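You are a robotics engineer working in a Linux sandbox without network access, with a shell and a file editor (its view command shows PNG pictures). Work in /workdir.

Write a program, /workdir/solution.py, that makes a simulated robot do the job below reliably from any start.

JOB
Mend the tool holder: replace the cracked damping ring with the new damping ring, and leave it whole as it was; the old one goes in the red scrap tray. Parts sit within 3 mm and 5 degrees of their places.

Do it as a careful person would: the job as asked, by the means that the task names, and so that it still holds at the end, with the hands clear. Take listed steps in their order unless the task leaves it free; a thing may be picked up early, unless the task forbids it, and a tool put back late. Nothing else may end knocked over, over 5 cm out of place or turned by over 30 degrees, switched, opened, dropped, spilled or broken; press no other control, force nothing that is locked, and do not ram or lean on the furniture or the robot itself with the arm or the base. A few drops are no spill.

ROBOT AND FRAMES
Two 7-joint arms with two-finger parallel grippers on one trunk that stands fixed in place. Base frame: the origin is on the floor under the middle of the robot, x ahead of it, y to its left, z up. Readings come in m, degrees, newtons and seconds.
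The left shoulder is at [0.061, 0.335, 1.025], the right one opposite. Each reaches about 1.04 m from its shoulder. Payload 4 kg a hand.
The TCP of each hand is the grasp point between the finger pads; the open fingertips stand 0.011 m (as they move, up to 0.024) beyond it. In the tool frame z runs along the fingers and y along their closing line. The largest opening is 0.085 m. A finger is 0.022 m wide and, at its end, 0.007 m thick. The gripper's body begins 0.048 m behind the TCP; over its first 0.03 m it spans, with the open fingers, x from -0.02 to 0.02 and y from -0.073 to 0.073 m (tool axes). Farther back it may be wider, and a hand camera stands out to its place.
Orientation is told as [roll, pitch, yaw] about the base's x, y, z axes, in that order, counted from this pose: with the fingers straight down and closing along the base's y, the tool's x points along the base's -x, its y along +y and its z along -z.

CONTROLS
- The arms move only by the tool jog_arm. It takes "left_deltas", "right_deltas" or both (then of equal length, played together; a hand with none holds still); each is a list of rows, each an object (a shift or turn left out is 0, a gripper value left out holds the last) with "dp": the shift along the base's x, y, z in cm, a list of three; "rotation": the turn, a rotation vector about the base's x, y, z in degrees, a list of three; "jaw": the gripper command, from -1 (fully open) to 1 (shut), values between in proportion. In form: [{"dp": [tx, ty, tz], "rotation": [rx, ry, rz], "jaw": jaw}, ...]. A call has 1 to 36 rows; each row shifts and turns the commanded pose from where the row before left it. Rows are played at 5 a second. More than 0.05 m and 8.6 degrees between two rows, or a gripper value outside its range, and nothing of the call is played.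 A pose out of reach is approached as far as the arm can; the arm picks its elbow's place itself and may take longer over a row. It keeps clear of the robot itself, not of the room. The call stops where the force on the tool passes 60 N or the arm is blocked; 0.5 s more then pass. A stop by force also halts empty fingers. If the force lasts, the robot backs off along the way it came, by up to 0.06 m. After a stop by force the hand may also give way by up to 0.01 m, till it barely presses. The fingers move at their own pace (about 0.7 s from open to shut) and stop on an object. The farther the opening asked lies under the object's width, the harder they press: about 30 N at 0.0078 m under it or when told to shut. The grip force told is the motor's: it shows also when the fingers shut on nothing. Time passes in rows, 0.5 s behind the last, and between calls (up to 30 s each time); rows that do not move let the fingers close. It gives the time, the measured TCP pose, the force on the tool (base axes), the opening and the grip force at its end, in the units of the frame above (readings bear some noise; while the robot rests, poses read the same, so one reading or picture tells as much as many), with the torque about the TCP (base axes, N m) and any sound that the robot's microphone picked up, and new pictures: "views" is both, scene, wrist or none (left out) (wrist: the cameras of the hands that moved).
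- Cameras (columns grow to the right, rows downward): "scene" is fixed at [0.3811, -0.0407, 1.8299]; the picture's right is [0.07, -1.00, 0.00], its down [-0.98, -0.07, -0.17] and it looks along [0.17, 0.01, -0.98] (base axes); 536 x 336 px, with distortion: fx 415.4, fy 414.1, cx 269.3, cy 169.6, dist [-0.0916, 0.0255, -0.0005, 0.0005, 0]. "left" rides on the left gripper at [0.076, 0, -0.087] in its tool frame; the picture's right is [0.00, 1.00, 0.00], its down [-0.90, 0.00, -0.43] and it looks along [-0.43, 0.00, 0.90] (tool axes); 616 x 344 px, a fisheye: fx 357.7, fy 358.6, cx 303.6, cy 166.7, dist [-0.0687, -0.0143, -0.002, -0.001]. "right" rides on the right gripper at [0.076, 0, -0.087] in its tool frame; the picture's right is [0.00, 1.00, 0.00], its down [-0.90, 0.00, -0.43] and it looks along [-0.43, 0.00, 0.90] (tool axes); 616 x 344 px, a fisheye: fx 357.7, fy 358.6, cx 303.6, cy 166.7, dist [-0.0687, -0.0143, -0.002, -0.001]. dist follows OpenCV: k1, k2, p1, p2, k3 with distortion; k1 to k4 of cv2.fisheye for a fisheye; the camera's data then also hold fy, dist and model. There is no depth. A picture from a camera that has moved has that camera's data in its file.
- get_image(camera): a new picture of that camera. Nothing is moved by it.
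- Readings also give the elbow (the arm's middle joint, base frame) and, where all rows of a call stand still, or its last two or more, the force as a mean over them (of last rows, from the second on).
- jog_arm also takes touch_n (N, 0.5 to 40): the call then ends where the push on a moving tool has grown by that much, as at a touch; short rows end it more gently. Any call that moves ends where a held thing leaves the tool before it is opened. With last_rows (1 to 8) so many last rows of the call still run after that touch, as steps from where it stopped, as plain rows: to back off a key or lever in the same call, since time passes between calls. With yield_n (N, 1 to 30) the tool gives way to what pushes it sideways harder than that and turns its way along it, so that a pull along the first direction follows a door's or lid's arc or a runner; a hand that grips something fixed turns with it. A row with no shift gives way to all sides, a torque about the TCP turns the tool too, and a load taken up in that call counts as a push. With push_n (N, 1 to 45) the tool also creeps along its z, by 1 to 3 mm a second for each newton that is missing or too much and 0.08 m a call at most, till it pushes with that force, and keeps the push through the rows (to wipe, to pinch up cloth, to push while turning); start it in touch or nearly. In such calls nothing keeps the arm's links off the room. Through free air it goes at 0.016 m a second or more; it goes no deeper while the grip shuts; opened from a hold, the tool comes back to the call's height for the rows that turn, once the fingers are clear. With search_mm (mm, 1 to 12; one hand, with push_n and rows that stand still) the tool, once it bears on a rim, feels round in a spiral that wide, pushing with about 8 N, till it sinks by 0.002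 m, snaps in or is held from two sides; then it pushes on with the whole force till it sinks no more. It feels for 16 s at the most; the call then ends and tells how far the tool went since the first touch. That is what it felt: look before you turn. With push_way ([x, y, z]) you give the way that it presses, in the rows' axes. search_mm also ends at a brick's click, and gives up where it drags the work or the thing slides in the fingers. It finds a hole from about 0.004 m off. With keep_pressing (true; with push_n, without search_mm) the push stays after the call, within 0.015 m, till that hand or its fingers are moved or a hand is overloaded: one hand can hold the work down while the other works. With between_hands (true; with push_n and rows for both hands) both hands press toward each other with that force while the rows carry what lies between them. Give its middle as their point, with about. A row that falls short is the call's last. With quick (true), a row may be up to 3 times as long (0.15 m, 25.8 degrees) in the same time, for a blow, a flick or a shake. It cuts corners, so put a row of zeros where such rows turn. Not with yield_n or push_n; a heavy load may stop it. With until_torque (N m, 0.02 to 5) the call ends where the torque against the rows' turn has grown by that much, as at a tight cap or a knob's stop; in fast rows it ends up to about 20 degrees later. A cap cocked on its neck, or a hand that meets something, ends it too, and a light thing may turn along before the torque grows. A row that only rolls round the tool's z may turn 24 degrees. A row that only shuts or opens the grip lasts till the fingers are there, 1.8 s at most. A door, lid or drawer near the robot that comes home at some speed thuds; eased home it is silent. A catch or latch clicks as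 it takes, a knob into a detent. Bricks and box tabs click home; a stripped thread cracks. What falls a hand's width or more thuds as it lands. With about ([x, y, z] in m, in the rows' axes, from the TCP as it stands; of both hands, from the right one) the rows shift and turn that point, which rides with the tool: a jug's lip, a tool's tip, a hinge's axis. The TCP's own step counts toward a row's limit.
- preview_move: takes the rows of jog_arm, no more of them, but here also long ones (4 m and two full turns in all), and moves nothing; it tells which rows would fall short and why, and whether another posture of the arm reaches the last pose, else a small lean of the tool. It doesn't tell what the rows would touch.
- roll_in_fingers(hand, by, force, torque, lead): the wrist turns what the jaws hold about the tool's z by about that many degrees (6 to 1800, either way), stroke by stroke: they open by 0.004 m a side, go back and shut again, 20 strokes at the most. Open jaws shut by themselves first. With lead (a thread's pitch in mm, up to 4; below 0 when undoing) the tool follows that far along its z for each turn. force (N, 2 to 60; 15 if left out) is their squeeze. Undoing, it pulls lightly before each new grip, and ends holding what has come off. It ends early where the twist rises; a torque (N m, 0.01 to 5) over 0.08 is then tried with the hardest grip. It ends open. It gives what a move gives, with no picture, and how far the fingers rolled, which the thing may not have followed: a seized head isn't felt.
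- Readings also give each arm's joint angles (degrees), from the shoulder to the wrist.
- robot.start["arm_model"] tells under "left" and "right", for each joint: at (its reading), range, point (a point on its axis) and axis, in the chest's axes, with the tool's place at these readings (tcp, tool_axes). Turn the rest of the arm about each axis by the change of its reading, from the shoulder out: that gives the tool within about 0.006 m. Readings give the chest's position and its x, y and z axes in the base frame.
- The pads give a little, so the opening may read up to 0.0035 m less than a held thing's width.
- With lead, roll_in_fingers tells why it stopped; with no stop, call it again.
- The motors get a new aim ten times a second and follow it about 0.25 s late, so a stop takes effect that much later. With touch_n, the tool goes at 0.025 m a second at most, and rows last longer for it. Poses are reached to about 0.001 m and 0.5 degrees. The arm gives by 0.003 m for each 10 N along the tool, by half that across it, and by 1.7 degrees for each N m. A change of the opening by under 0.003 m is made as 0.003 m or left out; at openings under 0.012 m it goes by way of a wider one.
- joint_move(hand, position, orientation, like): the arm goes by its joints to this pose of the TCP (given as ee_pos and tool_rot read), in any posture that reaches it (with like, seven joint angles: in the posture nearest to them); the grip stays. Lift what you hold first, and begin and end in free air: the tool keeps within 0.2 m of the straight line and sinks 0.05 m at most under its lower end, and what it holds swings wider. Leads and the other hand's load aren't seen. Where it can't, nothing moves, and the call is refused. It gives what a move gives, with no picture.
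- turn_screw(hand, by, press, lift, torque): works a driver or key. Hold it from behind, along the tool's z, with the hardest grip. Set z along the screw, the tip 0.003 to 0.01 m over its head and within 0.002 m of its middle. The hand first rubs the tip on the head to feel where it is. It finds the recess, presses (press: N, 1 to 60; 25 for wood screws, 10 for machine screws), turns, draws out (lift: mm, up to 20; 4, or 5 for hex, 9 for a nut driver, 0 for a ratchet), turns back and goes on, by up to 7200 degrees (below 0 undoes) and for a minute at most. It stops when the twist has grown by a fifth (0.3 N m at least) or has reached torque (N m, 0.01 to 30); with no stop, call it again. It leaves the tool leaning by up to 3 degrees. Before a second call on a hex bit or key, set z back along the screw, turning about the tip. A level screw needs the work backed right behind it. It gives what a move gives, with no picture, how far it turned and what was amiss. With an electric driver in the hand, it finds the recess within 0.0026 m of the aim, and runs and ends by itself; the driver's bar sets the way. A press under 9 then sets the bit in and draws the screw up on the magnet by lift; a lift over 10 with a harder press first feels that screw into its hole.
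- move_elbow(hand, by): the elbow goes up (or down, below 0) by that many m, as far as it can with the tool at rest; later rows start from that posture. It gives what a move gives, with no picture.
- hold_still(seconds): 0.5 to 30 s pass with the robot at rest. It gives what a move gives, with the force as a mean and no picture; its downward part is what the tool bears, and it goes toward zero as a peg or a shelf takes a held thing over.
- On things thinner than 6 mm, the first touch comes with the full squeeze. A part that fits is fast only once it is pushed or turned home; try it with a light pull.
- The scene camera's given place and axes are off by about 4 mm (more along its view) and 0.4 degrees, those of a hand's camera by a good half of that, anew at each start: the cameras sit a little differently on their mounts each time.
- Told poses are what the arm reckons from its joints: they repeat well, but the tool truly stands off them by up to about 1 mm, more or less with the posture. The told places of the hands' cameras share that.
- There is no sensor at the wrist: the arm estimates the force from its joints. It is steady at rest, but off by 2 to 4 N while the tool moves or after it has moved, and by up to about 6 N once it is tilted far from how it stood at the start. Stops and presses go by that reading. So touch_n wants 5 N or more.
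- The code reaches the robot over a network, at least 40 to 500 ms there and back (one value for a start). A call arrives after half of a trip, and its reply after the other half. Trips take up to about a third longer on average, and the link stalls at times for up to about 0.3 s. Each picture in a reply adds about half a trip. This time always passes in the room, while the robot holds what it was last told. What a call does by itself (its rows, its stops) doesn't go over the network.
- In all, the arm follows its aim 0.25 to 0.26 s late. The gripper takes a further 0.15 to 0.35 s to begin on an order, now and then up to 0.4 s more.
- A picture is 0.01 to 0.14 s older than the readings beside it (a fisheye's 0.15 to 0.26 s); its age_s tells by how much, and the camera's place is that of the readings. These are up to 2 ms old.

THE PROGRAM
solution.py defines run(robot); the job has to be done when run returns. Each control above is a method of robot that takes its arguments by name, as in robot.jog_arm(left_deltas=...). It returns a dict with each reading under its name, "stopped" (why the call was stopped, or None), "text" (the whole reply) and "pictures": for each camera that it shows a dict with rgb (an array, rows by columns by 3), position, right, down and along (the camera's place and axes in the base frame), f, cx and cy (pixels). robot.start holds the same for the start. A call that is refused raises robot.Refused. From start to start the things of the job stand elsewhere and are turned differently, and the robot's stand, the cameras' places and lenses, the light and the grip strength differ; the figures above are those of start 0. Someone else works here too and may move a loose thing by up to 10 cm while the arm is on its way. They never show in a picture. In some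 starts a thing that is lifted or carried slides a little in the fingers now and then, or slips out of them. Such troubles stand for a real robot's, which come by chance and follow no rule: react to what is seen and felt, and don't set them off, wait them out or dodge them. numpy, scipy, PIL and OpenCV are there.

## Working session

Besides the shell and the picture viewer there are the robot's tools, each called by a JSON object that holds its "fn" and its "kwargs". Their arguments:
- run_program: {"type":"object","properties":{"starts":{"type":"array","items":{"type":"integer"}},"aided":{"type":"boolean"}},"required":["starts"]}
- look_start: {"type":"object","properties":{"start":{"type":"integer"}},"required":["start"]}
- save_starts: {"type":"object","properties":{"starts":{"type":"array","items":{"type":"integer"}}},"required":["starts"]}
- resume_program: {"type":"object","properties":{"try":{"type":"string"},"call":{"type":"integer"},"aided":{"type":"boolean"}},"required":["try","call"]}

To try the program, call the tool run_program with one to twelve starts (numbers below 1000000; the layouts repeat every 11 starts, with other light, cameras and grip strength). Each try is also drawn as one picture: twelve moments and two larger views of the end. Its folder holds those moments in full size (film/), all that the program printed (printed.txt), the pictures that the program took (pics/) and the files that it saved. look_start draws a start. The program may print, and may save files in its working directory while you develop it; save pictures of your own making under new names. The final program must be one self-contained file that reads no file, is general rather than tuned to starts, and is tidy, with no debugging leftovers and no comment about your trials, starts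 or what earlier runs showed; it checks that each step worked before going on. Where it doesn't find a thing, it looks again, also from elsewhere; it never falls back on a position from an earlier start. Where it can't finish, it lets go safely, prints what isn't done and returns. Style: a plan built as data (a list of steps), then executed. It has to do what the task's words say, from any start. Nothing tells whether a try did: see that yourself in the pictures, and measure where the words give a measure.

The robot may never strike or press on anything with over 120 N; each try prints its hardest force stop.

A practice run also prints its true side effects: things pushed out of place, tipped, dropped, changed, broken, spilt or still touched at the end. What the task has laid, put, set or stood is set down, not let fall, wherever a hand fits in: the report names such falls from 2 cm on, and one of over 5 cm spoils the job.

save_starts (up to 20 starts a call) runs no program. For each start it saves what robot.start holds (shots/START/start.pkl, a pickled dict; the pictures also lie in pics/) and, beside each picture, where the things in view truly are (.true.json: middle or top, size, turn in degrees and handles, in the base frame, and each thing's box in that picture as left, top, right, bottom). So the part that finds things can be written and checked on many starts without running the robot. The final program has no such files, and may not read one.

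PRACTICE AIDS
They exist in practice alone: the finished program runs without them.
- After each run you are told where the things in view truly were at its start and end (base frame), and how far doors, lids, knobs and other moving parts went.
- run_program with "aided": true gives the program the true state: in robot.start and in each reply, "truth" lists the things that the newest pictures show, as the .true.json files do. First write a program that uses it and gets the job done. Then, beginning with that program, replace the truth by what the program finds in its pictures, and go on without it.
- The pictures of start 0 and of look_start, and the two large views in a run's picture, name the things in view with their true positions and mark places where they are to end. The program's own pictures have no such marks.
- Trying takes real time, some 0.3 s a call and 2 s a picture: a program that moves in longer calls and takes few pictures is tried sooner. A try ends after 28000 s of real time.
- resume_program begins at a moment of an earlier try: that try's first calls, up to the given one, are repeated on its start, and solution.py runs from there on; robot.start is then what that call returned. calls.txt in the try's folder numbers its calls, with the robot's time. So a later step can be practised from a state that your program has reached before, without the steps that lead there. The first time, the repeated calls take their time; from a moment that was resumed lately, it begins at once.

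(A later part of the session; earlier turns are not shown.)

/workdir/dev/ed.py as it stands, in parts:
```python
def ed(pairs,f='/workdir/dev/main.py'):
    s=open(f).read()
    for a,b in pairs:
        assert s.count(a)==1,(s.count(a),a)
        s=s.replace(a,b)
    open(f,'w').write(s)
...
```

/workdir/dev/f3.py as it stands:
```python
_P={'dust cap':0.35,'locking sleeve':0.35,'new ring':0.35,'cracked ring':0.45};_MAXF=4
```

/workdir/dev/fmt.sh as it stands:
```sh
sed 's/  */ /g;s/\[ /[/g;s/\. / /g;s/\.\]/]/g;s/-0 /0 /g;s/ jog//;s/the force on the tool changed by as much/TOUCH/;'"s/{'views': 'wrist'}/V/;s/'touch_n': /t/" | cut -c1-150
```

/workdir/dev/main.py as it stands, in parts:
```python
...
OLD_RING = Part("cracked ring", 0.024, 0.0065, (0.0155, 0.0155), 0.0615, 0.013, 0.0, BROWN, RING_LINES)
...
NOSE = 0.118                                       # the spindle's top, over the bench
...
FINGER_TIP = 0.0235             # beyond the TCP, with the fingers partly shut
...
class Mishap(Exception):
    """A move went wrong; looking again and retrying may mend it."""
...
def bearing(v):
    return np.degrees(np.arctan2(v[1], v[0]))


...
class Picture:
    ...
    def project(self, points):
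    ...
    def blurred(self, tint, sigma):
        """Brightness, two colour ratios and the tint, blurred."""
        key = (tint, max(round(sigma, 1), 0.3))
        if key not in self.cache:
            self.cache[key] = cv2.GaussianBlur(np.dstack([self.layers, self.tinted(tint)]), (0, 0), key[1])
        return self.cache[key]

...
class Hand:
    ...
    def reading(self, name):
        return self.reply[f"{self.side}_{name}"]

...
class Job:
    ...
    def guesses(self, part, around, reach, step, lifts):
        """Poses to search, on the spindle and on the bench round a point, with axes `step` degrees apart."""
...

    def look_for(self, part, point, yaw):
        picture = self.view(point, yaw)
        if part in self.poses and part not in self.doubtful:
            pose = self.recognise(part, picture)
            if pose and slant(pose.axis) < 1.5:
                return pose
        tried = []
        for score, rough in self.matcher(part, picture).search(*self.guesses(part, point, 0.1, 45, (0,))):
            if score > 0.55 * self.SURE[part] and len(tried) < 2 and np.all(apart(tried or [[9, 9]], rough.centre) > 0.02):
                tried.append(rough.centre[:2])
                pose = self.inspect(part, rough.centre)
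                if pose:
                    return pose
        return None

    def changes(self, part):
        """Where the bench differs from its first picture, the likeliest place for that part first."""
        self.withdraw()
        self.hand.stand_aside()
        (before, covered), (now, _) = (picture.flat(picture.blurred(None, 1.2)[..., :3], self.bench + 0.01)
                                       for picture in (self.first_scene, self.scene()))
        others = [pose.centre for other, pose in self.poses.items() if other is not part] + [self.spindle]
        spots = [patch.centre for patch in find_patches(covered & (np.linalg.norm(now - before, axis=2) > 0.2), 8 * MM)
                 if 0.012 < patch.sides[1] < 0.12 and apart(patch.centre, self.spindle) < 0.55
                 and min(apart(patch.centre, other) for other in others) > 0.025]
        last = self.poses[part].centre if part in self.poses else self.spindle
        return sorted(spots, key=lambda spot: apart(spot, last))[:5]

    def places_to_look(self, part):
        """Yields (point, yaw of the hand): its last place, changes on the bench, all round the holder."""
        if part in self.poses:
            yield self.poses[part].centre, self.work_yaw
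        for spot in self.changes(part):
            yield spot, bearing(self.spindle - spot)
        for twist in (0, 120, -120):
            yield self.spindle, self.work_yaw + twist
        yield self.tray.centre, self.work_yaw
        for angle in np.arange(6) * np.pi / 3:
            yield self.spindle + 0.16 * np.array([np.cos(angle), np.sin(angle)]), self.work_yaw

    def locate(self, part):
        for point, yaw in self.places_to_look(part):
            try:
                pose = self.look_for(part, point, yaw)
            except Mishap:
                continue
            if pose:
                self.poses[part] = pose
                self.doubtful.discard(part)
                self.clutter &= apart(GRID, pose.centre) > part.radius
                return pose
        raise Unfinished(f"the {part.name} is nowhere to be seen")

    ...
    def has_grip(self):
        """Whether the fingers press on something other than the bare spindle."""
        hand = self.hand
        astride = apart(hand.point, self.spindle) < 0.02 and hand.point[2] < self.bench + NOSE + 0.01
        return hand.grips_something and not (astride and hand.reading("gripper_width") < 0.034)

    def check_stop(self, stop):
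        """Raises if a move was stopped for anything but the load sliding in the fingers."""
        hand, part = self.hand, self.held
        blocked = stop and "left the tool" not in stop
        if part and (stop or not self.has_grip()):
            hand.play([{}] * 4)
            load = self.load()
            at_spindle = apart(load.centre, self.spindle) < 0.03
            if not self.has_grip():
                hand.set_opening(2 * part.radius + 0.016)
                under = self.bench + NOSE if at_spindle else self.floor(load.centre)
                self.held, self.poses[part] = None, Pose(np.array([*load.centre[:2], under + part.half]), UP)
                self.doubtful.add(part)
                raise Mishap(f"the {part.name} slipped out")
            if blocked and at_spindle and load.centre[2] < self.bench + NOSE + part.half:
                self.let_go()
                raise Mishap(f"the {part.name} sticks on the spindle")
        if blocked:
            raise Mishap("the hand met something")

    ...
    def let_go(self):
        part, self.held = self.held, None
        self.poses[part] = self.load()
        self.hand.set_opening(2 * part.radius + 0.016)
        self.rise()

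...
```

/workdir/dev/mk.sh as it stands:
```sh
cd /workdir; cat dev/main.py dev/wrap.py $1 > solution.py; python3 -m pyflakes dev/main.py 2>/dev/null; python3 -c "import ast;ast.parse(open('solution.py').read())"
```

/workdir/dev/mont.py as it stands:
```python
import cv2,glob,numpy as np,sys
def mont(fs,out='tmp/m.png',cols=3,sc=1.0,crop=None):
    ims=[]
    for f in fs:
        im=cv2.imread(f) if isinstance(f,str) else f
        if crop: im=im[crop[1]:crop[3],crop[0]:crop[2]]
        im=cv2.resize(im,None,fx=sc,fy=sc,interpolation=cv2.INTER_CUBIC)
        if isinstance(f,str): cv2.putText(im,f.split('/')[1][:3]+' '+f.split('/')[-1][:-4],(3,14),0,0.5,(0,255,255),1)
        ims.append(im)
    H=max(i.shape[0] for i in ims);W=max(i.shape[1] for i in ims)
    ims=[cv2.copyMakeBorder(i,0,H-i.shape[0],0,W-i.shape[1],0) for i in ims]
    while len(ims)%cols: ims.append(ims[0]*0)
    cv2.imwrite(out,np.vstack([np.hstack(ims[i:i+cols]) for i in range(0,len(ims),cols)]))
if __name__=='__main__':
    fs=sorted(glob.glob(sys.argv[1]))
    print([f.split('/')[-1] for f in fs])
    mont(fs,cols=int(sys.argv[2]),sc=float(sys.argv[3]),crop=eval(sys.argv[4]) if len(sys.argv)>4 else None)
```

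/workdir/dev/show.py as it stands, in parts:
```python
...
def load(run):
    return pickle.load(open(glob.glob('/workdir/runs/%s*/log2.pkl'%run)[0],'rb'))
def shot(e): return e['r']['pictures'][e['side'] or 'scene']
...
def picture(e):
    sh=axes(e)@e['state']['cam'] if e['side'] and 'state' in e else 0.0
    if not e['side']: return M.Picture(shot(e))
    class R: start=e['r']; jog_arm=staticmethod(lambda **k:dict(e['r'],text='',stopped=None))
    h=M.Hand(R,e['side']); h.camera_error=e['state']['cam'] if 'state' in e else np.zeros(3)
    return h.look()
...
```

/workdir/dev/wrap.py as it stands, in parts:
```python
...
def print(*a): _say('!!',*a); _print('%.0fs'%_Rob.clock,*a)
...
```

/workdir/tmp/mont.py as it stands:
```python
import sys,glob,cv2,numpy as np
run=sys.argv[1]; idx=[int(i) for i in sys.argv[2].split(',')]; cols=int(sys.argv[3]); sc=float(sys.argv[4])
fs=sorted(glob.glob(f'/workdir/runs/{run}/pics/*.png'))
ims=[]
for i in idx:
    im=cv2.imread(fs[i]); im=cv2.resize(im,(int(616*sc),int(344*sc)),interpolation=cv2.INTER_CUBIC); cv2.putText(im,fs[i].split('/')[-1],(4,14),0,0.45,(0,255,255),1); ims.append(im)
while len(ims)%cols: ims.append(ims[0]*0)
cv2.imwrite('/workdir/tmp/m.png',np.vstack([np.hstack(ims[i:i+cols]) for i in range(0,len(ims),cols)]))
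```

```bash
cd /workdir && for r in runs/040_start* ; do awk '/== take cracked/{f=1} /== fit new/{f=0} f' $r/log.txt | grep -o "w [0-9.]* gf [0-9.]*" | awk '$4>5{printf "%s/%s ",$2,$4}' | cut -c1-160; echo; done; awk '/== take cracked/{f=1} /== fit new/{f=0} f' runs/042_start43/log.txt | head -90| sh dev/fmt.sh
```

```text
48.0/24.7 48.0/24.8 48.0/25.2 30.0/22.4 30.0/22.1 30.0/22.3 30.0/22.5 30.0/22.9 30.0/22.1 

47.6/37.5 47.6/37.5 47.6/36.9 28.0/32.4 28.0/33.0 28.0/31.9 28.0/31.6 28.0/32.7 28.0/31.9 

47.2/39.6 47.2/39.9 47.2/39.1 27.1/35.5 27.1/35.8 27.1/36.0 27.1/35.9 27.1/35.7 27.1/36.1 

47.5/37.1 47.5/38.0 47.5/37.3 27.6/34.0 27.6/34.2 27.6/34.2 27.6/33.9 27.6/34.1 27.6/34.5 

48.1/29.5 48.1/29.5 48.1/29.8 29.2/27.2 29.2/27.3 29.2/27.0 29.2/27.0 29.2/27.3 29.2/27.4 

48.0/35.7 48.0/35.4 48.0/35.7 27.9/32.7 27.9/32.3 27.9/31.9 27.9/31.8 27.9/32.5 27.9/32.5 

47.5/26.6 47.5/26.7 47.5/26.4 29.7/24.9 29.7/24.5 29.7/24.4 29.7/24.7 29.7/24.3 29.7/24.5 

47.2/34.7 47.2/34.4 47.2/34.7 27.6/33.0 27.6/32.3 27.6/32.7 27.6/32.2 27.6/31.9 27.6/32.2 

47.6/25.4 47.6/25.9 47.6/26.0 30.0/23.4 30.0/23.2 30.0/22.7 30.0/23.3 30.0/22.8 30.0/23.7 

47.1/37.4 47.1/37.5 47.1/38.0 27.3/36.2 27.3/36.2 27.3/35.9 27.3/36.1 27.3/36.4 27.3/35.8 

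== take cracked ring
 67 156.7 [620.9 40 1008.8] [0 0 152] F [-1 1 0] w 67.6 gf 0.2 
 68 157.8 [620.9 40 1008.8] [0 0 152] F [-1 1 1] w 67.6 gf 0.1 
 69 162.1 [621.3 40.8 922.6] [0 0 152] F [-1 2 1] w 67.6 gf 0.0 {t9} 
 70 164.0 [621 40 922.5] [0 0 152] F [-2 1 1] w 47.6 gf 36.0 
 71 165.5 [621 39.9 922.5] [0 0 152] F [-2 2 1] w 47.6 gf 35.8 
!! FAULT cracked ring 0 4
 73 168.7 [621.1 40.1 934.6] [0 0 152] F [0 1 -1] w 47.6 gf 35.3 the held thing left the tool 
 74 170.2 [621.1 40.1 934.6] [0 0 152] F [0 1 -1] w 47.6 gf 35.8 
 75 173.9 [620.8 39.6 1008.9] [0 0 152] F [-1 1 1] w 4.0 gf 1.7 the held thing left the tool; the comman 
 T cracked damping ring [0.62, 0.041, 0.956] yaw -85.0 tilt 9
 76 175.4 [620.8 39.7 1008.8] [0 0 152] F [-1 1 1] w 0.0 gf 29.1 
 T cracked damping ring [0.62, 0.041, 0.954] yaw -85.0 tilt 13
 77 177.0 [620.8 39.7 1008.8] [0 0 152] F [-1 1 1] w 64.0 gf 0.0 
!! the cracked ring slipped out; trying again
 78 177.9 [620.9 39.6 1015.3] [0 0 152] F [0 1 -1] w 64.0 gf 0.1 
 79 179.2 [620.8 39.9 1014.9] [0 0 152] F [0 1 -1] w 64.0 gf 0.1 
 80 180.3 [619.9 40.2 1008 ] [0 0 152] F [-1 1 -1] w 64.0 gf 0.1 
 81 181.4 [619.8 40.2 1008 ] [0 0 152] F [-1 1 -1] w 64.0 gf 0.0 V 
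 SEARCH cracked ring 1 2.72@621,41,955/13 2.72@621,41,955/13 2.71@621,41,955/12 2.71@621,41,955/12
 82 185.6 [620.6 39.9 1015 ] [0 0 152] F [1 1 -0] w 64.0 gf 0.1 
 83 186.9 [621 41.2 1015.1] [0 0 152] F [0 0 0] w 64.0 gf 0.1 
 84 188.0 [621.2 41.1 1008.6] [0 0 152] F [-1 0 0] w 64.0 gf 0.1 
 85 189.1 [621.2 40.9 1008.2] [0 0 152] F [-1 0 0] w 64.0 gf 0.0 V 
 86 190.2 [621.2 40.8 1014.8] [0 0 152] F [0 0 -1] w 64.0 gf 0.1 
 87 193.7 [621.3 41.1 1015 ] [0 0 -118] F [0 1 -0] w 64.0 gf 0.1 
 88 194.8 [621.3 41 1008.4] [0 0 -118] F [0 0 1] w 64.0 gf 0.0 
 89 195.9 [621.3 41 1008.6] [0 0 -118] F [0 1 1] w 64.0 gf 0.1 V 
 SEARCH cracked ring 2 2.74@621,41,955/13 2.74@621,41,955/13 2.74@621,41,955/13 2.73@621,41,955/13
 INSPECT cracked ring [620.8 41.4 954.9] tilt 13 dir 88 ERR [0.8 0.4 0.9] ttilt 13
== push_along_spindle cracked ring
 90 202.8 [621.3 41 1008.6] [0 0 -118] F [0 0 1] w 36.0 gf 0.0 
 91 205.6 [620.6 40 1002.2] [0 0 178] F [-1 0 1] w 36.0 gf 0.1 
 92 209.3 [620.6 40.5 941.7] [0 0 178] F [-1 0 -0] w 36.0 gf 0.1 {t18} 
 T cracked damping ring [0.62, 0.04, 0.912] yaw -78.0 tilt 0
 93 211.0 [620.6 40.4 1002 ] [0 0 178] F [0 1 -1] w 36.0 gf 0.0 
 94 212.4 [620.7 40.5 1002.4] [0 0 178] F [-1 2 -1] w 75.2 gf 0.2 
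 95 214.4 [620.3 41.5 1008.7] [0 0 152] F [-1 0 -1] w 75.2 gf 0.0 
 96 215.5 [620.4 41.4 1008.4] [0 0 152] F [-1 0 -1] w 75.2 gf 0.2 V 
 REC cracked ring [1.91, 2.29] [620.8 40.1 910.6] tilt 0 dir 0 ERR [0.8 0.1 -1.4] ttilt 0
== take cracked ring
 97 217.6 [620.3 41.4 1008.5] [0 0 152] F [-1 0 -1] w 66.0 gf 0.1 
 98 218.7 [620.9 39.8 1008.2] [0 0 152] F [-1 0 0] w 66.0 gf 0.0 
 99 222.7 [620.7 39.9 922.8] [0 0 152] F [0 1 1] w 66.0 gf 0.0 {t9} 
100 224.7 [621.2 39.7 923.3] [0 0 152] F [0 2 1] w 47.6 gf 35.6 
101 226.2 [621.2 39.7 923.3] [0 0 152] F [0 2 1] w 47.6 gf 35.2 
!! FAULT cracked ring 1 4
103 229.6 [621 39.5 935.2] [0 0 152] F [-1 0 1] w 47.6 gf 35.3 the held thing left the tool 
104 231.1 [621 39.5 935.2] [0 0 152] F [0 0 1] w 47.6 gf 35.2 
105 235.2 [621.3 40.3 1012.5] [0 0 152] F [0 0 0] w 21.6 gf 0.8 the held thing left the tool; the comman 
 T cracked damping ring [0.867, 0.018, 0.88] yaw -5.0 tilt 102
106 236.6 [621.3 40.2 1012.3] [0 0 152] F [0 0 -0] w 0.0 gf 28.6 
 T cracked damping ring [1.056, -0.04, 0.874] yaw 162.0 tilt 90
107 238.1 [621.3 40.2 1012.3] [0 0 152] F [0 0 -0] w 63.6 gf 0.1 
!! the cracked ring slipped out; trying again
108 238.9 [621.2 39.8 1015.1] [0 0 152] F [0 0 -0] w 63.6 gf 0.1 
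109 240.3 [621.6 41 1014.9] [0 0 152] F [-1 0 0] w 63.6 gf 0.1 
110 241.4 [620.2 40.6 1008.2] [0 0 152] F [-1 0 -0] w 63.6 gf 0.1 
111 242.4 [620.2 40.5 1008.1] [0 0 152] F [-1 0 -0] w 63.6 gf 0.0 V 
 SEARCH cracked ring 1 -0.00@718,18,874/90 -0.00@703,-24,874/90 -0.00@711,12,874/90 -0.00@704,-4,874/90
112 246.6 [620.4 40.4 1015.7] [0 0 152] F [0 0 -0] w 63.6 gf 0.2 
113 248.5 [548.9 77.6 1070.2] [0 0 152] F [0 1 -0] w 63.6 gf 0.1 
114 251.9 joi [299.8 550 1219.7] [0 0 -138] F [0 0 0] w 63.6 gf 0.1 
 CHANGES []
116 258.0 [620.8 39.4 1015.1] [0 0 152] F [0 0 0] w 63.6 gf 0.0 
117 259.2 [621.9 40.5 1008.5] [0 0 152] F [-2 1 1] w 63.6 gf 0.0 
118 260.3 [621.8 40.3 1008.5] [0 0 152] F [-2 1 1] w 63.6 gf 0.0 V 
 SEARCH cracked ring 1 -0.00@706,-14,874/90 -0.00@704,-13,874/90 -0.00@701,-13,874/90 -0.00@717,14,874/90
119 265.7 [621.4 40.5 1014.9] [0 0 152] F [-1 2 -2] w 63.6 gf 0.1 
120 270.1 [621.2 40 1015.3] [0 0 -87] F [-1 1 -2] w 63.6 gf 0.0 
121 271.2 [620.6 40.3 1008.2] [0 0 -88] F [-1 1 -1] w 63.6 gf 0.1 
122 272.2 [620.6 40.3 1008.5] [0 0 -88] F [-1 1 -1] w 63.6 gf 0.1 V 
 SEARCH cracked ring 1 -0.00@642,134,874/90 -0.00@637,134,874/90 -0.00@632,135,874/90 -0.00@654,136,874/90
123 277.0 [620.4 40.1 1014.5] [0 0 -88] F [0 1 -2] w 63.6 gf 0.1 
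124 284.4 [620.8 40.3 1015.5] [0 0 32] F [0 1 -1] w 63.6 gf 0.0 
125 285.5 [620.5 39.7 1007.8] [0 0 32] F [-1 0 0] w 63.6 gf 0.0 
126 286.5 [620.4 39.7 1008 ] [0 0 32] F [-1 0 0] w 63.6 gf 0.1 V 
 SEARCH cracked ring 1 -0.00@541,-18,874/90 -0.00@545,-22,874/90 -0.00@533,-14,874/90 -0.00@521,17,874/90
127 292.2 [620.6 39.6 1014.7] [0 0 32] F [0 1 0] w 63.6 gf 0.0 
128 296.6 [555.4 176.3 1014.4] [0 0 152] F [-1 2 1] w 63.6 gf 0.0 
129 297.7 [554.1 175.1 1008.6] [0 0 152] F [-2 0 1] w 63.6 gf 0.0 
130 298.7 [554.2 175.1 1008.7] [0 0 152] F [-2 0 1] w 63.6 gf 0.1 V 
 SEARCH cracked ring 1 -0.00@625,106,874/90 -0.00@655,161,874/90 -0.00@635,115,874/90 -0.00@639,128,874/90
131 303.5 [555.2 174.7 1014.7] [0 0 152] F [1 0 1] w 63.6 gf 0.0 
132 306.5 [780.5 39.3 1014.2] [0 30 152] F [0 0 -1] w 63.6 gf 0.1 
133 307.5 [780.9 41 1008.9] [0 30 152] F [0 0 0] w 63.6 gf 0.2 
134 308.6 [780.8 40.9 1009.1] [0 30 152] F [0 0 0] w 63.6 gf 0.0 V 
 SEARCH cracked ring 1 -0.00@725,-38,874/90 -0.00@705,-27,874/90 -0.00@719,-34,874/90 -0.00@731,-29,874/90
135 315.0 [780.6 41.1 1014.7] [0 30 152] F [-1 -1 -1] w 63.6 gf 0.0 
136 317.4 [701.4 177.8 1014.3] [0 0 152] F [-1 1 0] w 63.6 gf 0.0 
```

```bash
cd /workdir && sed -n 90,150p runs/042_start48/log.txt | sh dev/fmt.sh; echo; grep -h "left the tool" runs/0[23]*/log.txt runs/040*/log.txt | grep -v FAULT | wc -l; for r in runs/040_start* ; do awk '/== take dust/{f=1} /== park lock/{f=0} f' $r/log.txt | grep -o "w [0-9.]* gf [0-9.]*" | awk '$4>1{printf "%s/%s ",$2,$4}' | cut -c1-60; echo; done
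```

```text
 69 162.1 [565 -164 924.6] [0 45 -122] F [0 -1 2] w 60.0 gf 0.0 
 70 164.9 [565.5 -163 873.6] [0 45 -122] F [0 0 3] w 60.0 gf 0.1 {t9} 
 71 166.9 [565.9 -164.1 874 ] [0 45 -122] F [-1 0 3] w 37.9 gf 11.5 
 72 168.3 [565.9 -164.1 874 ] [0 45 -122] F [-1 0 3] w 37.9 gf 12.0 
!! FAULT dust cap 0 4
 74 171.8 [565.3 -164 886.2] [0 45 -122] F [0 0 1] w 37.7 gf 11.4 the held thing left the tool 
 75 173.2 [565.3 -164 886.2] [0 45 -122] F [0 0 1] w 37.7 gf 11.6 
 76 175.6 [565.6 -164 1012.8] [0 45 -122] F [1 0 1] w 37.7 gf 11.2 
 T dust cap [0.573, -0.151, 0.986] yaw 157.0 tilt 180
 77 176.6 [565.6 -163.4 1011.8] [0 45 -122] F [1 0 1] w 37.7 gf 11.1 V 
 HELD dust cap [0.16, 0.44] [0.6 -0.6 20.4] lean -135 [573.1 -150.5 997.8] tilt 180 dir 23 ERR [0.1 0.5 11.8] ttilt 180
 78 182.8 [555.2 -214.2 1012.1] [0 -45 -52] F [0 1 -2] w 37.7 gf 11.4 
 T dust cap [0.572, -0.234, 0.998] yaw -143.0 tilt 90
 79 183.8 [555.3 -214.1 1011.9] [0 -45 -52] F [0 1 -2] w 37.7 gf 11.0 V 
 HELD dust cap [0.77, 0.54] [0.6 -0.6 20.4] lean -135 [563.4 -225.5 997 ] tilt 90 dir -52 ERR [-8.6 8.5 -1 ] ttilt 90
 80 185.6 [554.9 -214.6 1024 ] [1 -45 -53] F [0 0 -2] w 37.7 gf 11.7 
 T dust cap [0.571, -0.235, 1.011] yaw -143.0 tilt 90
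!! FAULT dust cap 1 4
 82 188.5 [558.7 -211.2 1024 ] [0 -45 -72] F [-1 -1 -3] w 34.1 gf 0.2 the held thing left the tool 
 83 189.9 [558.7 -211.2 1024.1] [0 -45 -72] F [-1 -1 -3] w 34.1 gf 0.0 
 84 191.3 [558.7 -211.2 1024 ] [0 -45 -72] F [-1 -1 -3] w 58.1 gf 0.0 
!! the dust cap slipped out; trying again
 85 192.7 [558.7 -211.2 1024 ] [0 -45 -72] F [-1 -1 -3] w 74.9 gf 0.0 
 86 196.9 [562.1 -224.3 1007.9] [0 0 -153] F [0 0 1] w 74.9 gf 0.0 
 87 197.9 [562.2 -224.3 1007.9] [0 0 -153] F [0 1 1] w 74.9 gf 0.0 V 
 SEARCH dust cap 1 1.18@619,-281,873/90 1.11@614,-279,871/90 0.83@626,-290,861/0 0.82@606,-315,861/179
 88 206.3 [620 -279.1 1007.9] [0 0 102] F [-1 1 -0] w 74.9 gf 0.1 
 89 207.3 [619.9 -279.2 1008 ] [0 0 102] F [-1 1 -0] w 74.9 gf 0.1 V 
 90 210.8 [618.6 -281.4 1007.7] [0 0 -168] F [0 0 -0] w 74.9 gf 0.0 
 91 211.8 [618.6 -281.2 1007.6] [0 0 -168] F [0 0 -1] w 74.9 gf 0.0 V 
 SEARCH dust cap 2 0.57@617,-294,871/90 0.51@613,-294,871/90 0.51@626,-294,862/179 0.45@631,-300,860/1
 INSPECT dust cap [616.8 -294.3 871.1] tilt 90 dir -22 ERR [45.8 -59.3 -139.9] ttilt 90
== take dust cap
 92 220.4 [618.5 -281.2 1007.6] [0 0 -168] F [0 0 -1] w 60.0 gf 0.0 
 93 222.8 [616.3 -294.2 1000.9] [0 -15 158] F [0 1 1] w 60.0 gf 0.0 
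 94 224.3 [616.2 -293.5 938.2] [0 -15 158] F [-1 0 1] w 60.0 gf 0.0 
 95 225.4 [616.2 -293.4 938.7] [0 -15 159] F [-1 0 1] w 60.0 gf 0.1 V 
 REC dust cap [0.74] [627.2 -297.1 871.8] tilt 90 dir -18 ERR [56.2 -62.1 -139.2] ttilt 90
!! the dust cap has moved; trying again
 96 227.5 [616 -293.5 1001.7] [0 -15 158] F [-1 0 0] w 60.0 gf 0.0 
 97 230.3 [616.9 -294.9 1007.5] [0 0 -153] F [0 1 0] w 60.0 gf 0.0 
 98 231.4 [617 -294.8 1007.2] [0 0 -153] F [0 1 0] w 60.0 gf 0.0 V 
 SEARCH dust cap 1 0.64@603,-313,860/179 0.63@598,-305,871/90 0.57@608,-321,871/90 0.55@598,-306,871/90
 99 240.3 [603.1 -312.3 1008.9] [0 0 97] F [0 1 -0] w 60.0 gf 0.0 
100 241.3 [603.1 -312.3 1008.7] [0 0 97] F [0 1 -0] w 60.0 gf 0.1 V 
101 244.9 [603.2 -314.1 1007.8] [0 0 -173] F [0 1 0] w 60.0 gf 0.0 
102 245.9 [603.2 -313.9 1008 ] [0 0 -173] F [0 1 0] w 60.0 gf 0.0 V 
 SEARCH dust cap 2 0.53@619,-330,872/90 0.34@623,-325,904/128 0.30@605,-310,868/170 0.29@622,-308,876/125
 INSPECT dust cap None
103 257.6 [522.7 -317.1 1069.7] [0 0 -178] F [0 0 -0] w 60.0 gf 0.1 
104 260.1 joi [299.9 -550.2 1220.4] [0 0 138] F [0 1 -0] w 60.0 gf 0.1 
 CHANGES []
106 265.7 [572 -59.5 1007.5] [0 -1 -152] F [-1 0 1] w 60.0 gf 0.0 
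107 266.7 [572 -59.8 1007.8] [0 0 -153] F [-1 0 1] w 60.0 gf 0.1 V 
 SEARCH dust cap 1 0.45@583,-55,983/132 0.45@576,-58,979/164 0.42@584,-54,986/5 0.36@589,-54,994/31
108 277.8 [571.9 -60 1008.1] [0 0 -32] F [0 1 1] w 60.0 gf 0.1 
109 278.8 [572 -60.1 1008 ] [0 0 -32] F [1 1 1] w 60.0 gf 0.1 V 
 SEARCH dust cap 1 0.53@561,-53,984/3 0.53@561,-53,984/3 0.52@561,-53,987/147 0.50@561,-54,985/145
110 294.4 [571.9 -60 1007.9] [0 0 88] F [-1 0 1] w 60.0 gf 0.1 
111 295.4 [571.9 -60 1008 ] [0 0 88] F [-1 0 1] w 60.0 gf 0.1 V 
 SEARCH dust cap 1 0.66@570,-79,980/5 0.51@569,-78,977/133 0.50@569,-78,977/132 0.22@569,-69,962/152

130
41.6/24.2 41.6/24.2 41.6/24.3 41.6/24.5 41.6/24.1 41.6/24.4 

40.9/22.3 40.9/22.9 40.9/23.0 40.9/22.1 40.9/22.8 40.9/22.2 

41.6/27.8 41.6/27.9 41.6/27.8 41.6/27.8 41.6/26.9 41.6/27.4 

42.0/37.6 42.0/37.0 42.0/37.0 42.0/37.0 42.0/37.0 42.0/37.2 

41.6/29.8 41.6/28.9 41.6/29.0 41.6/29.6 41.6/29.2 41.6/29.2 

41.5/34.9 41.5/34.9 41.5/35.1 41.5/34.7 41.5/35.3 41.5/35.7 

41.9/20.6 41.9/21.7 41.9/20.9 41.9/21.1 41.9/21.6 41.9/21.3 

42.0/34.2 42.0/34.4 42.0/34.0 42.0/34.3 42.0/33.8 42.0/34.1 

42.0/25.5 42.0/25.5 42.0/25.6 42.0/25.8 42.0/25.2 42.0/24.6 

41.7/37.4 41.7/36.3 41.7/37.1 41.7/37.4 41.7/37.4 41.7/37.0 
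```

```bash
cd /workdir && cat dev/show.py; python3 dev/show.py 042_start48 79,87,89,95 2 1.0; ls runs/042_start48 runs/042_start48/film | head -30
```

```text
import sys,pickle,glob,numpy as np,cv2
sys.path.insert(0,'/workdir/dev')
import main as M
from mont import mont
PARTS={p.name:p for p in (M.CAP,M.SLEEVE,M.OLD_RING,M.NEW_RING)}
def load(run):
    return pickle.load(open(glob.glob('/workdir/runs/%s*/log2.pkl'%run)[0],'rb'))
def shot(e): return e['r']['pictures'][e['side'] or 'scene']
def axes(e): return M.tool_axes(*e['r'][e['side']+'_tool_rot'][::-1])
def picture(e):
    sh=axes(e)@e['state']['cam'] if e['side'] and 'state' in e else 0.0
    if not e['side']: return M.Picture(shot(e))
    class R: start=e['r']; jog_arm=staticmethod(lambda **k:dict(e['r'],text='',stopped=None))
    h=M.Hand(R,e['side']); h.camera_error=e['state']['cam'] if 'state' in e else np.zeros(3)
    return h.look()
def draw(im,pic,part,pose,sc,col=(0,255,0),off=(0,0)):
    for kind,pts,_,ln in M.outline(part,pic.eye,pose.centre[None],pose.axis[None],64):
        if kind=='face': continue
        px=pic.project(pts)[0]
        for p,l in zip(px,np.broadcast_to(ln,pts.shape[:2])[0]):
            if l>0: cv2.circle(im,(int((p[0]+.5-off[0])*sc),int((p[1]+.5-off[1])*sc)),1,col,-1)
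def crop(e,pic,c,r=80,sc=3,gain=1.0):
    p=pic.project(np.array(c)[None])[0].astype(int); rgb=shot(e)['rgb'][...,::-1]
    big=cv2.copyMakeBorder(rgb,400,400,400,400,0); p=np.clip(p,-200,[800,540])
    im=cv2.resize(big[p[1]-r+400:p[1]+r+400,p[0]-r+400:p[0]+r+400],None,fx=sc,fy=sc,interpolation=cv2.INTER_CUBIC)
    im=np.clip(255*(im/255.)**(1/gain),0,255).astype(np.uint8)
    return im,(p[0]-r,p[1]-r)
def tpose(t):
    return M.Pose(np.array(t['centre']),M.UP)
if __name__=='__main__':
    L=load(sys.argv[1]); ns=[int(a) for a in sys.argv[2].split(',')]
    ims=[shot(e)['rgb'][...,::-1].copy() for n in ns for e in L if e['n']==n]
    for im,n in zip(ims,ns): cv2.putText(im,str(n),(3,14),0,0.5,(0,255,255),1)
    mont(ims,cols=int(sys.argv[3]) if len(sys.argv)>3 else 2,sc=float(sys.argv[4]) if len(sys.argv)>4 else 1)
runs/042_start48:
calls.txt
film
film.png
log.txt
log2.pkl
pics
printed.txt
solution.py

runs/042_start48/film:
00_0s.png
01_16s.png
02_37s.png
03_61s.png
04_87s.png
05_114s.png
06_143s.png
07_176s.png
08_220s.png
09_278s.png
10_329s.png
11_396s.png
```

View /workdir/tmp/m.png

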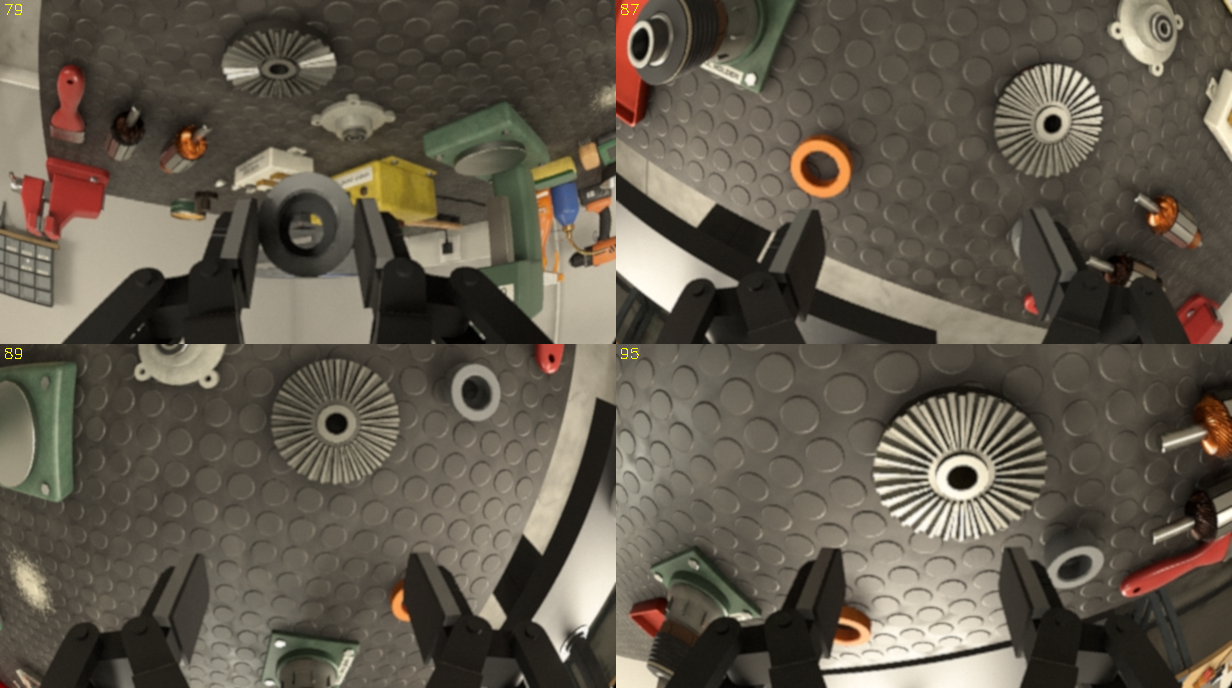

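```bash
cd /workdir && cat > tmp/ch.py <<'E'
import sys; sys.path.insert(0,'/workdir/dev')
from show import *
L=load('042_start48')
S=[e for e in L if not e['side']]
print([e['n'] for e in S])
a,b=S[0],S[-1]
ia,ib=[shot(e)['rgb'][...,::-1].copy() for e in (a,b)]
pa,pb=picture(a),picture(b)
d=np.linalg.norm(pa.blurred(None,1.2)[...,:3]-pb.blurred(None,1.2)[...,:3],axis=2)
dd=cv2.cvtColor(np.clip(d*600,0,255).astype(np.uint8),cv2.COLOR_GRAY2BGR)
p=pb.project(np.array([[0.53,-0.31,0.86]]))[0]; print(p, d[int(p[1])-15:int(p[1])+15,int(p[0])-15:int(p[0])+15].max(), np.percentile(d,[50,90,99]))
mont([ia,ib,dd],cols=2,sc=1.2)
E
python3 tmp/ch.py
```

```text
[3, 4, 105]
[277.53403 334.811  ] 0.0146234585 [0.00444387 0.00973945 0.0331969 ]
```

View /workdir/tmp/m.png

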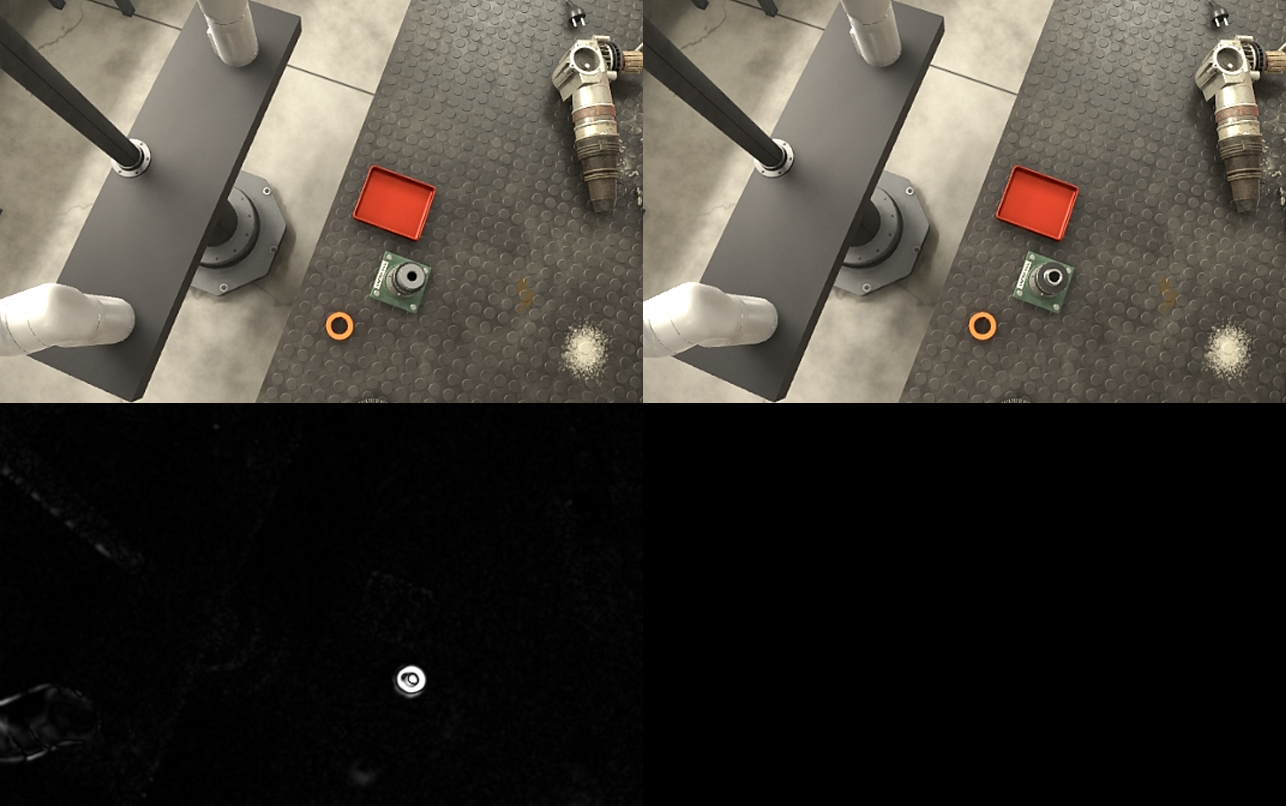

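```bash
cd /workdir && cp dev/main.py dev/main_ctx5.py && cat dev/ed.py && cat > tmp/e.py <<'E'
import sys; sys.path.insert(0,'/workdir/dev')
from ed import *
ed([
("""    def look_for(self, part, point, yaw):""","""    def look_for(self, part, point, yaw, reach):"""),
("""self.guesses(part, point, 0.1, 45, (0,))""","""self.guesses(part, point, reach, 45, (0,))"""),
('''        """Yields (point, yaw of the hand): its last place, changes on the bench, all round the holder."""
        if part in self.poses:
            yield self.poses[part].centre, self.work_yaw
        for spot in self.changes(part):
            yield spot, bearing(self.spindle - spot)
        for twist in (0, 120, -120):
            yield self.spindle, self.work_yaw + twist
        yield self.tray.centre, self.work_yaw
        for angle in np.arange(6) * np.pi / 3:
            yield self.spindle + 0.16 * np.array([np.cos(angle), np.sin(angle)]), self.work_yaw
''','''        """Yields (point, yaw of the hand, reach): its last place, changes on the bench, all round the holder."""
        last = self.poses[part].centre if part in self.poses else self.spindle
        yield last, self.work_yaw, 0.1
        for spot in self.changes(part, last):
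            yield spot, bearing(self.spindle - spot), 0.1
        for point, twist in product((last, self.spindle), (120, -120, 0)):
            yield point, self.work_yaw + twist, 0.16
        yield self.tray.centre, self.work_yaw, 0.1
        for angle in np.arange(6) * np.pi / 3:
            yield self.spindle + 0.16 * np.array([np.cos(angle), np.sin(angle)]), self.work_yaw, 0.16
'''),
('''    def changes(self, part):
        """Where the bench differs from its first picture, the likeliest place for that part first."""''',
'''    def changes(self, part, last):
        """Where the bench differs from its first picture, the nearest to the part's last place first."""'''),
("""        last = self.poses[part].centre if part in self.poses else self.spindle
        return sorted(spots""","""        return sorted(spots"""),
("""        for point, yaw in self.places_to_look(part):
            try:
                pose = self.look_for(part, point, yaw)""","""        for place in self.places_to_look(part):
            try:
                pose = self.look_for(part, *place)"""),
("""hand.point[2] < self.bench + NOSE + 0.01
        return hand.grips_something and not (astride and hand.reading("gripper_width") < 0.034)""",
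"""hand.point[2] < self.bench + NOSE + FINGER_TIP + 0.005
        return hand.grips_something and not (astride and hand.reading("gripper_width") < 0.032)"""),
("""            if blocked and at_spindle and load.centre[2] < self.bench + NOSE + part.half:
                self.let_go()
                raise Mishap(f"the {part.name} sticks on the spindle")""",
"""            if (blocked or part is OLD_RING) and at_spindle and load.centre[2] < self.bench + NOSE + part.half:
                self.let_go()
                raise Mishap(f"the {part.name} stays behind on the spindle")"""),
])
E
python3 tmp/e.py; sed -i 's/lambda j,r,part:_say(.    CHANGES/lambda j,r,*a:_say('"'"'    CHANGES/' dev/wrap.py; grep -n CHANGES dev/wrap.py; grep -h -B3 -A2 "left the tool" runs/03[0-3]*/log.txt runs/040*/log.txt | grep -v "^--" | sh dev/fmt.sh | grep -B1 "left the" | head -40
```

```text
def ed(pairs,f='/workdir/dev/main.py'):
    s=open(f).read()
    for a,b in pairs:
        assert s.count(a)==1,(s.count(a),a)
        s=s.replace(a,b)
    open(f,'w').write(s)
def between(a,b,new,f='/workdir/dev/main.py'):
    s=open(f).read(); assert s.count(a)==1,(s.count(a),a); i=s.index(a); j=s.index(b,i)
    open(f,'w').write(s[:i]+new+s[j:])
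65:_patch(Job,'changes',after=lambda j,r,*a:_say('    CHANGES',np.array(r)*1000))
!! FAULT dust cap 1 4
 29 73.5 [618.8 90.2 991.9] [0 0 156] F [-2 -1 -1] w 38.8 gf 16.9 the held thing left the tool 
--
!! FAULT locking sleeve 1 4
 52 113.2 [618.5 89.1 963.1] [0 0 156] F [-1 1 -1] w 52.1 gf 33.4 the held thing left the tool 
 53 114.6 [618.5 89.1 963.1] [0 0 156] F [-1 1 -1] w 52.1 gf 33.0 
 54 116.4 [618.3 89.5 992.3] [0 0 156] F [-1 0 -2] w 43.5 gf 0.1 the held thing left the tool; the comman 
--
!! FAULT locking sleeve 1 4
 70 162.9 [618.3 89.5 963.1] [0 0 156] F [0 -1 -0] w 52.1 gf 33.4 the held thing left the tool 
--
!! FAULT dust cap 0 4
 29 79.2 [535.6 -480.3 993.2] [0 0 164] F [0 0 -0] w 38.9 gf 20.4 the held thing left the tool 
--
!! FAULT dust cap 2 6
 35 90.3 [497.1 -598.7 1023.1] [0 0 164] F [0 0 0] w 34.0 gf 0.1 the held thing left the tool 
--
!! FAULT dust cap 0 4
 29 76.4 [620.5 88.9 993.1] [0 0 156] F [-1 0 -1] w 38.8 gf 14.0 the held thing left the tool 
--
!! FAULT dust cap 3 6
 35 86.7 [685.4 201.9 1023.4] [0 0 156] F [0 0 -1] w 33.8 gf 0.1 the held thing left the tool 
--
!! FAULT dust cap 1 4
 29 73.5 [620.7 39.7 992.2] [0 0 152] F [0 0 -1] w 38.9 gf 14.8 the held thing left the tool 
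--
!! FAULT dust cap 1 5
 32 77.7 [620.3 39 1013.8] [0 0 152] F [2 0 -2] w 34.0 gf 0.1 the held thing left the tool 
--
!! FAULT dust cap 0 4
 54 131.8 [620.7 39.6 994.1] [0 0 151] F [3 -1 -3] w 38.9 gf 14.4 the held thing left the tool 
--
!! FAULT dust cap 0 4
 29 76.5 [619.2 -59.3 992.9] [0 0 -154] F [1 1 1] w 38.8 gf 10.7 the held thing left the tool 
--
!! FAULT dust cap 1 5
 32 81.0 [619.6 -59.1 1015.1] [0 0 -154] F [0 0 -0] w 34.0 gf 0.0 the held thing left the tool 
--
!! FAULT dust cap 1 4
 54 137.3 [619.5 -59.5 994.7] [0 0 -154] F [2 1 -1] w 38.8 gf 9.9 the held thing left the tool 
```

```bash
cd /workdir && for f in runs/0[1-4]*/log.txt; do if ! grep -q FAULT $f; then awk -v f=$f '/^== /{cur=$0} /left the tool/{print f, cur, $0}' $f; fi; done | sed 's/runs\///;s/\/log.txt//' | sh dev/fmt.sh | cut -c1-140 | tail -50
```

```text
012_start12 t=129.7 [0.5201, -0.0097, 1.0022] [-0.2, 0.0, -144.6] j7 2.4 F [0.6, 0.4, -0.6] w 0.0517 gf 0.0 stopped in row 4 (right hand): t
018_start12 t=129.3 [0.5202, -0.0104, 1.0022] [-0.2, 0.1, -144.7] j7 2.4 F [0.8, -0.3, -1.1] w 0.044 gf 2.1 stopped in row 4 (right hand): t
021_start5 == take cracked ring 72 138.6 [620.7 -58.9 993.4] [0 0 -153] F [0 -1 1] w 32.5 gf 1.4 the held thing left the tool; the comman 
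024_start10 == take new ring 88 161.4 [482.8 -111.7 872.4] [0 0 152] F [-1 -1 0] w 43.2 gf 2.5 the held thing left the tool; the comman 
028_start2 == take locking sleeve 51 120.2 [474.9 -562.3 1020.5] [0 0 164] F [0 1 -1] w 40.6 gf 0.1 the held thing left the tool; the comman
028_start2 == take cracked ring 68 169.4 [431.8 -445.7 1012.2] [0 0 163] F [0 0 -1] w 37.1 gf 0.2 the held thing left the tool; the comman 
028_start2 == take cracked ring 90 219.5 [432 -446.4 1014.4] [0 0 164] F [-1 0 -2] w 37.1 gf 0.1 the held thing left the tool; the comman th
040_start2014 == take locking sleeve 49 118.8 [518.8 -10.9 1016.8] [0 0 -145] F [0 0 2] w 43.6 gf 0.0 the held thing left the tool; the comm
040_start2014 == take locking sleeve 146 342.1 [518.9 -10.4 1026.8] [0 0 -145] F [1 -1 1] w 43.6 gf 0.1 the held thing left the tool; the co
040_start2022 == take new ring 91 194.2 [609.8 -5.4 1012.3] [0 0 111] F [1 0 -0] w 42.4 gf 0.0 the held thing left the tool; the comman thud
040_start2022 == take new ring 109 241.7 [612 -5.6 1012.1] [0 0 111] F [0 -1 -1] w 48.9 gf 1.3 the held thing left the tool; the comman thud
```

```bash
cd /workdir && sh dev/mk.sh dev/f3.py && python3 -c "import ast;ast.parse(open('solution.py').read())"
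```

```text
(no output)
```

{"fn": "run_program", "kwargs": {"starts": [22,43,48], "aided": true}}

```text
start 22: the program ran to its end; ended at 583 s after 320 calls; force stops 0; side effects: none; picture: runs/043_start22/film.png
truly, at the start (base frame, m): new damping ring middle [0.7, -0.164, 0.857], turned 135.0 degrees; locking sleeve middle [0.62, -0.06, 0.936], turned -90.0 degrees; dust cap middle [0.62, -0.06, 0.964], turned -90.0 degrees; cracked damping ring middle [0.62, -0.06, 0.912], turned -90.0 degrees; scrap tray top [0.56, 0.075, 0.854], turned -90.0 degrees; face gear middle [0.655, -0.31, 0.857], turned -90.0 degrees; red scrap tray middle [0.56, 0.075, 0.861], turned -90.0 degrees; scorched armature middle [0.57, -0.5, 0.871], turned -90.0 degrees; grease brush middle [0.495, -0.52, 0.858], turned -90.0 degrees
truly, at the end (base frame, m): new damping ring middle [0.62, -0.06, 0.912], turned 127.0 degrees; locking sleeve middle [0.62, -0.061, 0.936], turned -90.0 degrees; dust cap middle [0.62, -0.06, 0.964], turned -84.0 degrees; cracked damping ring middle [0.56, 0.074, 0.861], turned -93.0 degrees; scrap tray top [0.56, 0.075, 0.854], turned -90.0 degrees; red scrap tray middle [0.56, 0.075, 0.861], turned -90.0 degrees; face gear middle [0.655, -0.31, 0.857], turned -90.0 degrees
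truly, parts that move: ball bearing started in its seat slides from 0 (shut) to 6 (open) mm: 0 at the start, 0 to 0 on the way, 0 at the end; press ram slides from 0 (shut) to 32 (open) mm: 0 at the start, 0 to 0 on the way, 0 at the end; fuse test key slides from 0 (shut) to 2 (open) mm: -0 at the start, -0 to -0 on the way, -0 at the end; press lever turns from 0 (shut) to 140 (open) degrees: -0 at the start, -0 to -0 on the way, -0 at the end; armature tester switch turns from -9 (shut) to 9 (open) degrees: -9 at the start, -9 to -9 on the way, -9 at the end
82s   the dust cap slipped out; trying again
166s   the cracked ring stays behind on the spindle; trying again
209s   the cracked ring stays behind on the spindle; trying again
252s   the cracked ring slipped out; trying again
489s   the dust cap has moved; trying again
581s The holder is mended and the cracked ring is in the scrap tray.

start 43: the program ran to its end; ended at 510 s after 295 calls; force stops 0; side effects: none; picture: runs/043_start43/film.png
truly, at the start (base frame, m): new damping ring middle [0.485, -0.112, 0.857], turned -103.0 degrees; locking sleeve middle [0.62, 0.04, 0.936], turned -90.0 degrees; dust cap middle [0.62, 0.04, 0.964], turned -90.0 degrees; cracked damping ring middle [0.62, 0.04, 0.912], turned -90.0 degrees; scrap tray top [0.56, 0.175, 0.854], turned -90.0 degrees; red scrap tray middle [0.56, 0.175, 0.861], turned -90.0 degrees
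truly, at the end (base frame, m): new damping ring middle [0.62, 0.04, 0.912], turned -107.0 degrees; locking sleeve middle [0.62, 0.04, 0.936], turned -116.0 degrees; dust cap middle [0.62, 0.04, 0.964], turned -117.0 degrees; cracked damping ring middle [0.562, 0.174, 0.861], turned -107.0 degrees; scrap tray top [0.56, 0.176, 0.854], turned -90.0 degrees; red scrap tray middle [0.56, 0.176, 0.861], turned -90.0 degrees; grease brush middle [0.495, -0.42, 0.858], turned -90.0 degrees
truly, parts that move: ball bearing started in its seat slides from 0 (shut) to 6 (open) mm: 0 at the start, 0 to 0 on the way, 0 at the end; press ram slides from 0 (shut) to 32 (open) mm: 0 at the start, 0 to 0 on the way, 0 at the end
86s   the dust cap slipped out; trying again
169s   the cracked ring stays behind on the spindle; trying again
212s   the cracked ring slipped out; trying again
277s   the cracked ring slipped out; trying again
508s The holder is mended and the cracked ring is in the scrap tray.

start 48: the program ran to its end; ended at 693 s after 401 calls; force stops 0; side effects: none; picture: runs/043_start48/film.png
truly, at the start (base frame, m): new damping ring middle [0.492, -0.173, 0.857], turned -20.0 degrees; locking sleeve middle [0.57, -0.06, 0.936], turned -90.0 degrees; dust cap middle [0.57, -0.06, 0.964], turned -90.0 degrees; scrap tray top [0.51, 0.075, 0.854], turned -90.0 degrees; red scrap tray middle [0.51, 0.075, 0.861], turned -90.0 degrees; face gear middle [0.605, -0.31, 0.857], turned -90.0 degrees; scorched armature middle [0.52, -0.5, 0.871], turned -90.0 degrees; grease brush middle [0.445, -0.52, 0.858], turned -90.0 degrees; new armature middle [0.595, -0.5, 0.871], turned -90.0 degrees
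truly, at the end (base frame, m): new damping ring middle [0.57, -0.06, 0.912], turned 2.0 degrees; locking sleeve middle [0.57, -0.06, 0.936], turned -56.0 degrees; dust cap middle [0.57, -0.06, 0.964], turned 94.0 degrees; cracked damping ring middle [0.512, 0.074, 0.861], turned -93.0 degrees; scrap tray top [0.51, 0.075, 0.854], turned -90.0 degrees; red scrap tray middle [0.51, 0.075, 0.861], turned -90.0 degrees; face gear middle [0.605, -0.31, 0.857], turned -90.0 degrees
truly, parts that move: ball bearing started in its seat slides from 0 (shut) to 6 (open) mm: 0 at the start, 0 to 0 on the way, 0 at the end; press ram slides from 0 (shut) to 32 (open) mm: 0 at the start, 0 to 0 on the way, 0 at the end; fuse test key slides from 0 (shut) to 2 (open) mm: -0 at the start, -0 to -0 on the way, -0 at the end; armature tester switch turns from -9 (shut) to 9 (open) degrees: -9 at the start, -9 to -9 on the way, -9 at the end; press lever turns from 0 (shut) to 140 (open) degrees: -0 at the start, -0 to -0 on the way, -0 at the end
73s   the dust cap slipped out; trying again
122s   the dust cap slipped out; trying again
185s   the dust cap slipped out; trying again
244s   the dust cap has moved; trying again
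461s   the new ring slipped out; trying again
565s   the locking sleeve has moved; trying again
691s The holder is mended and the cracked ring is in the scrap tray.
```

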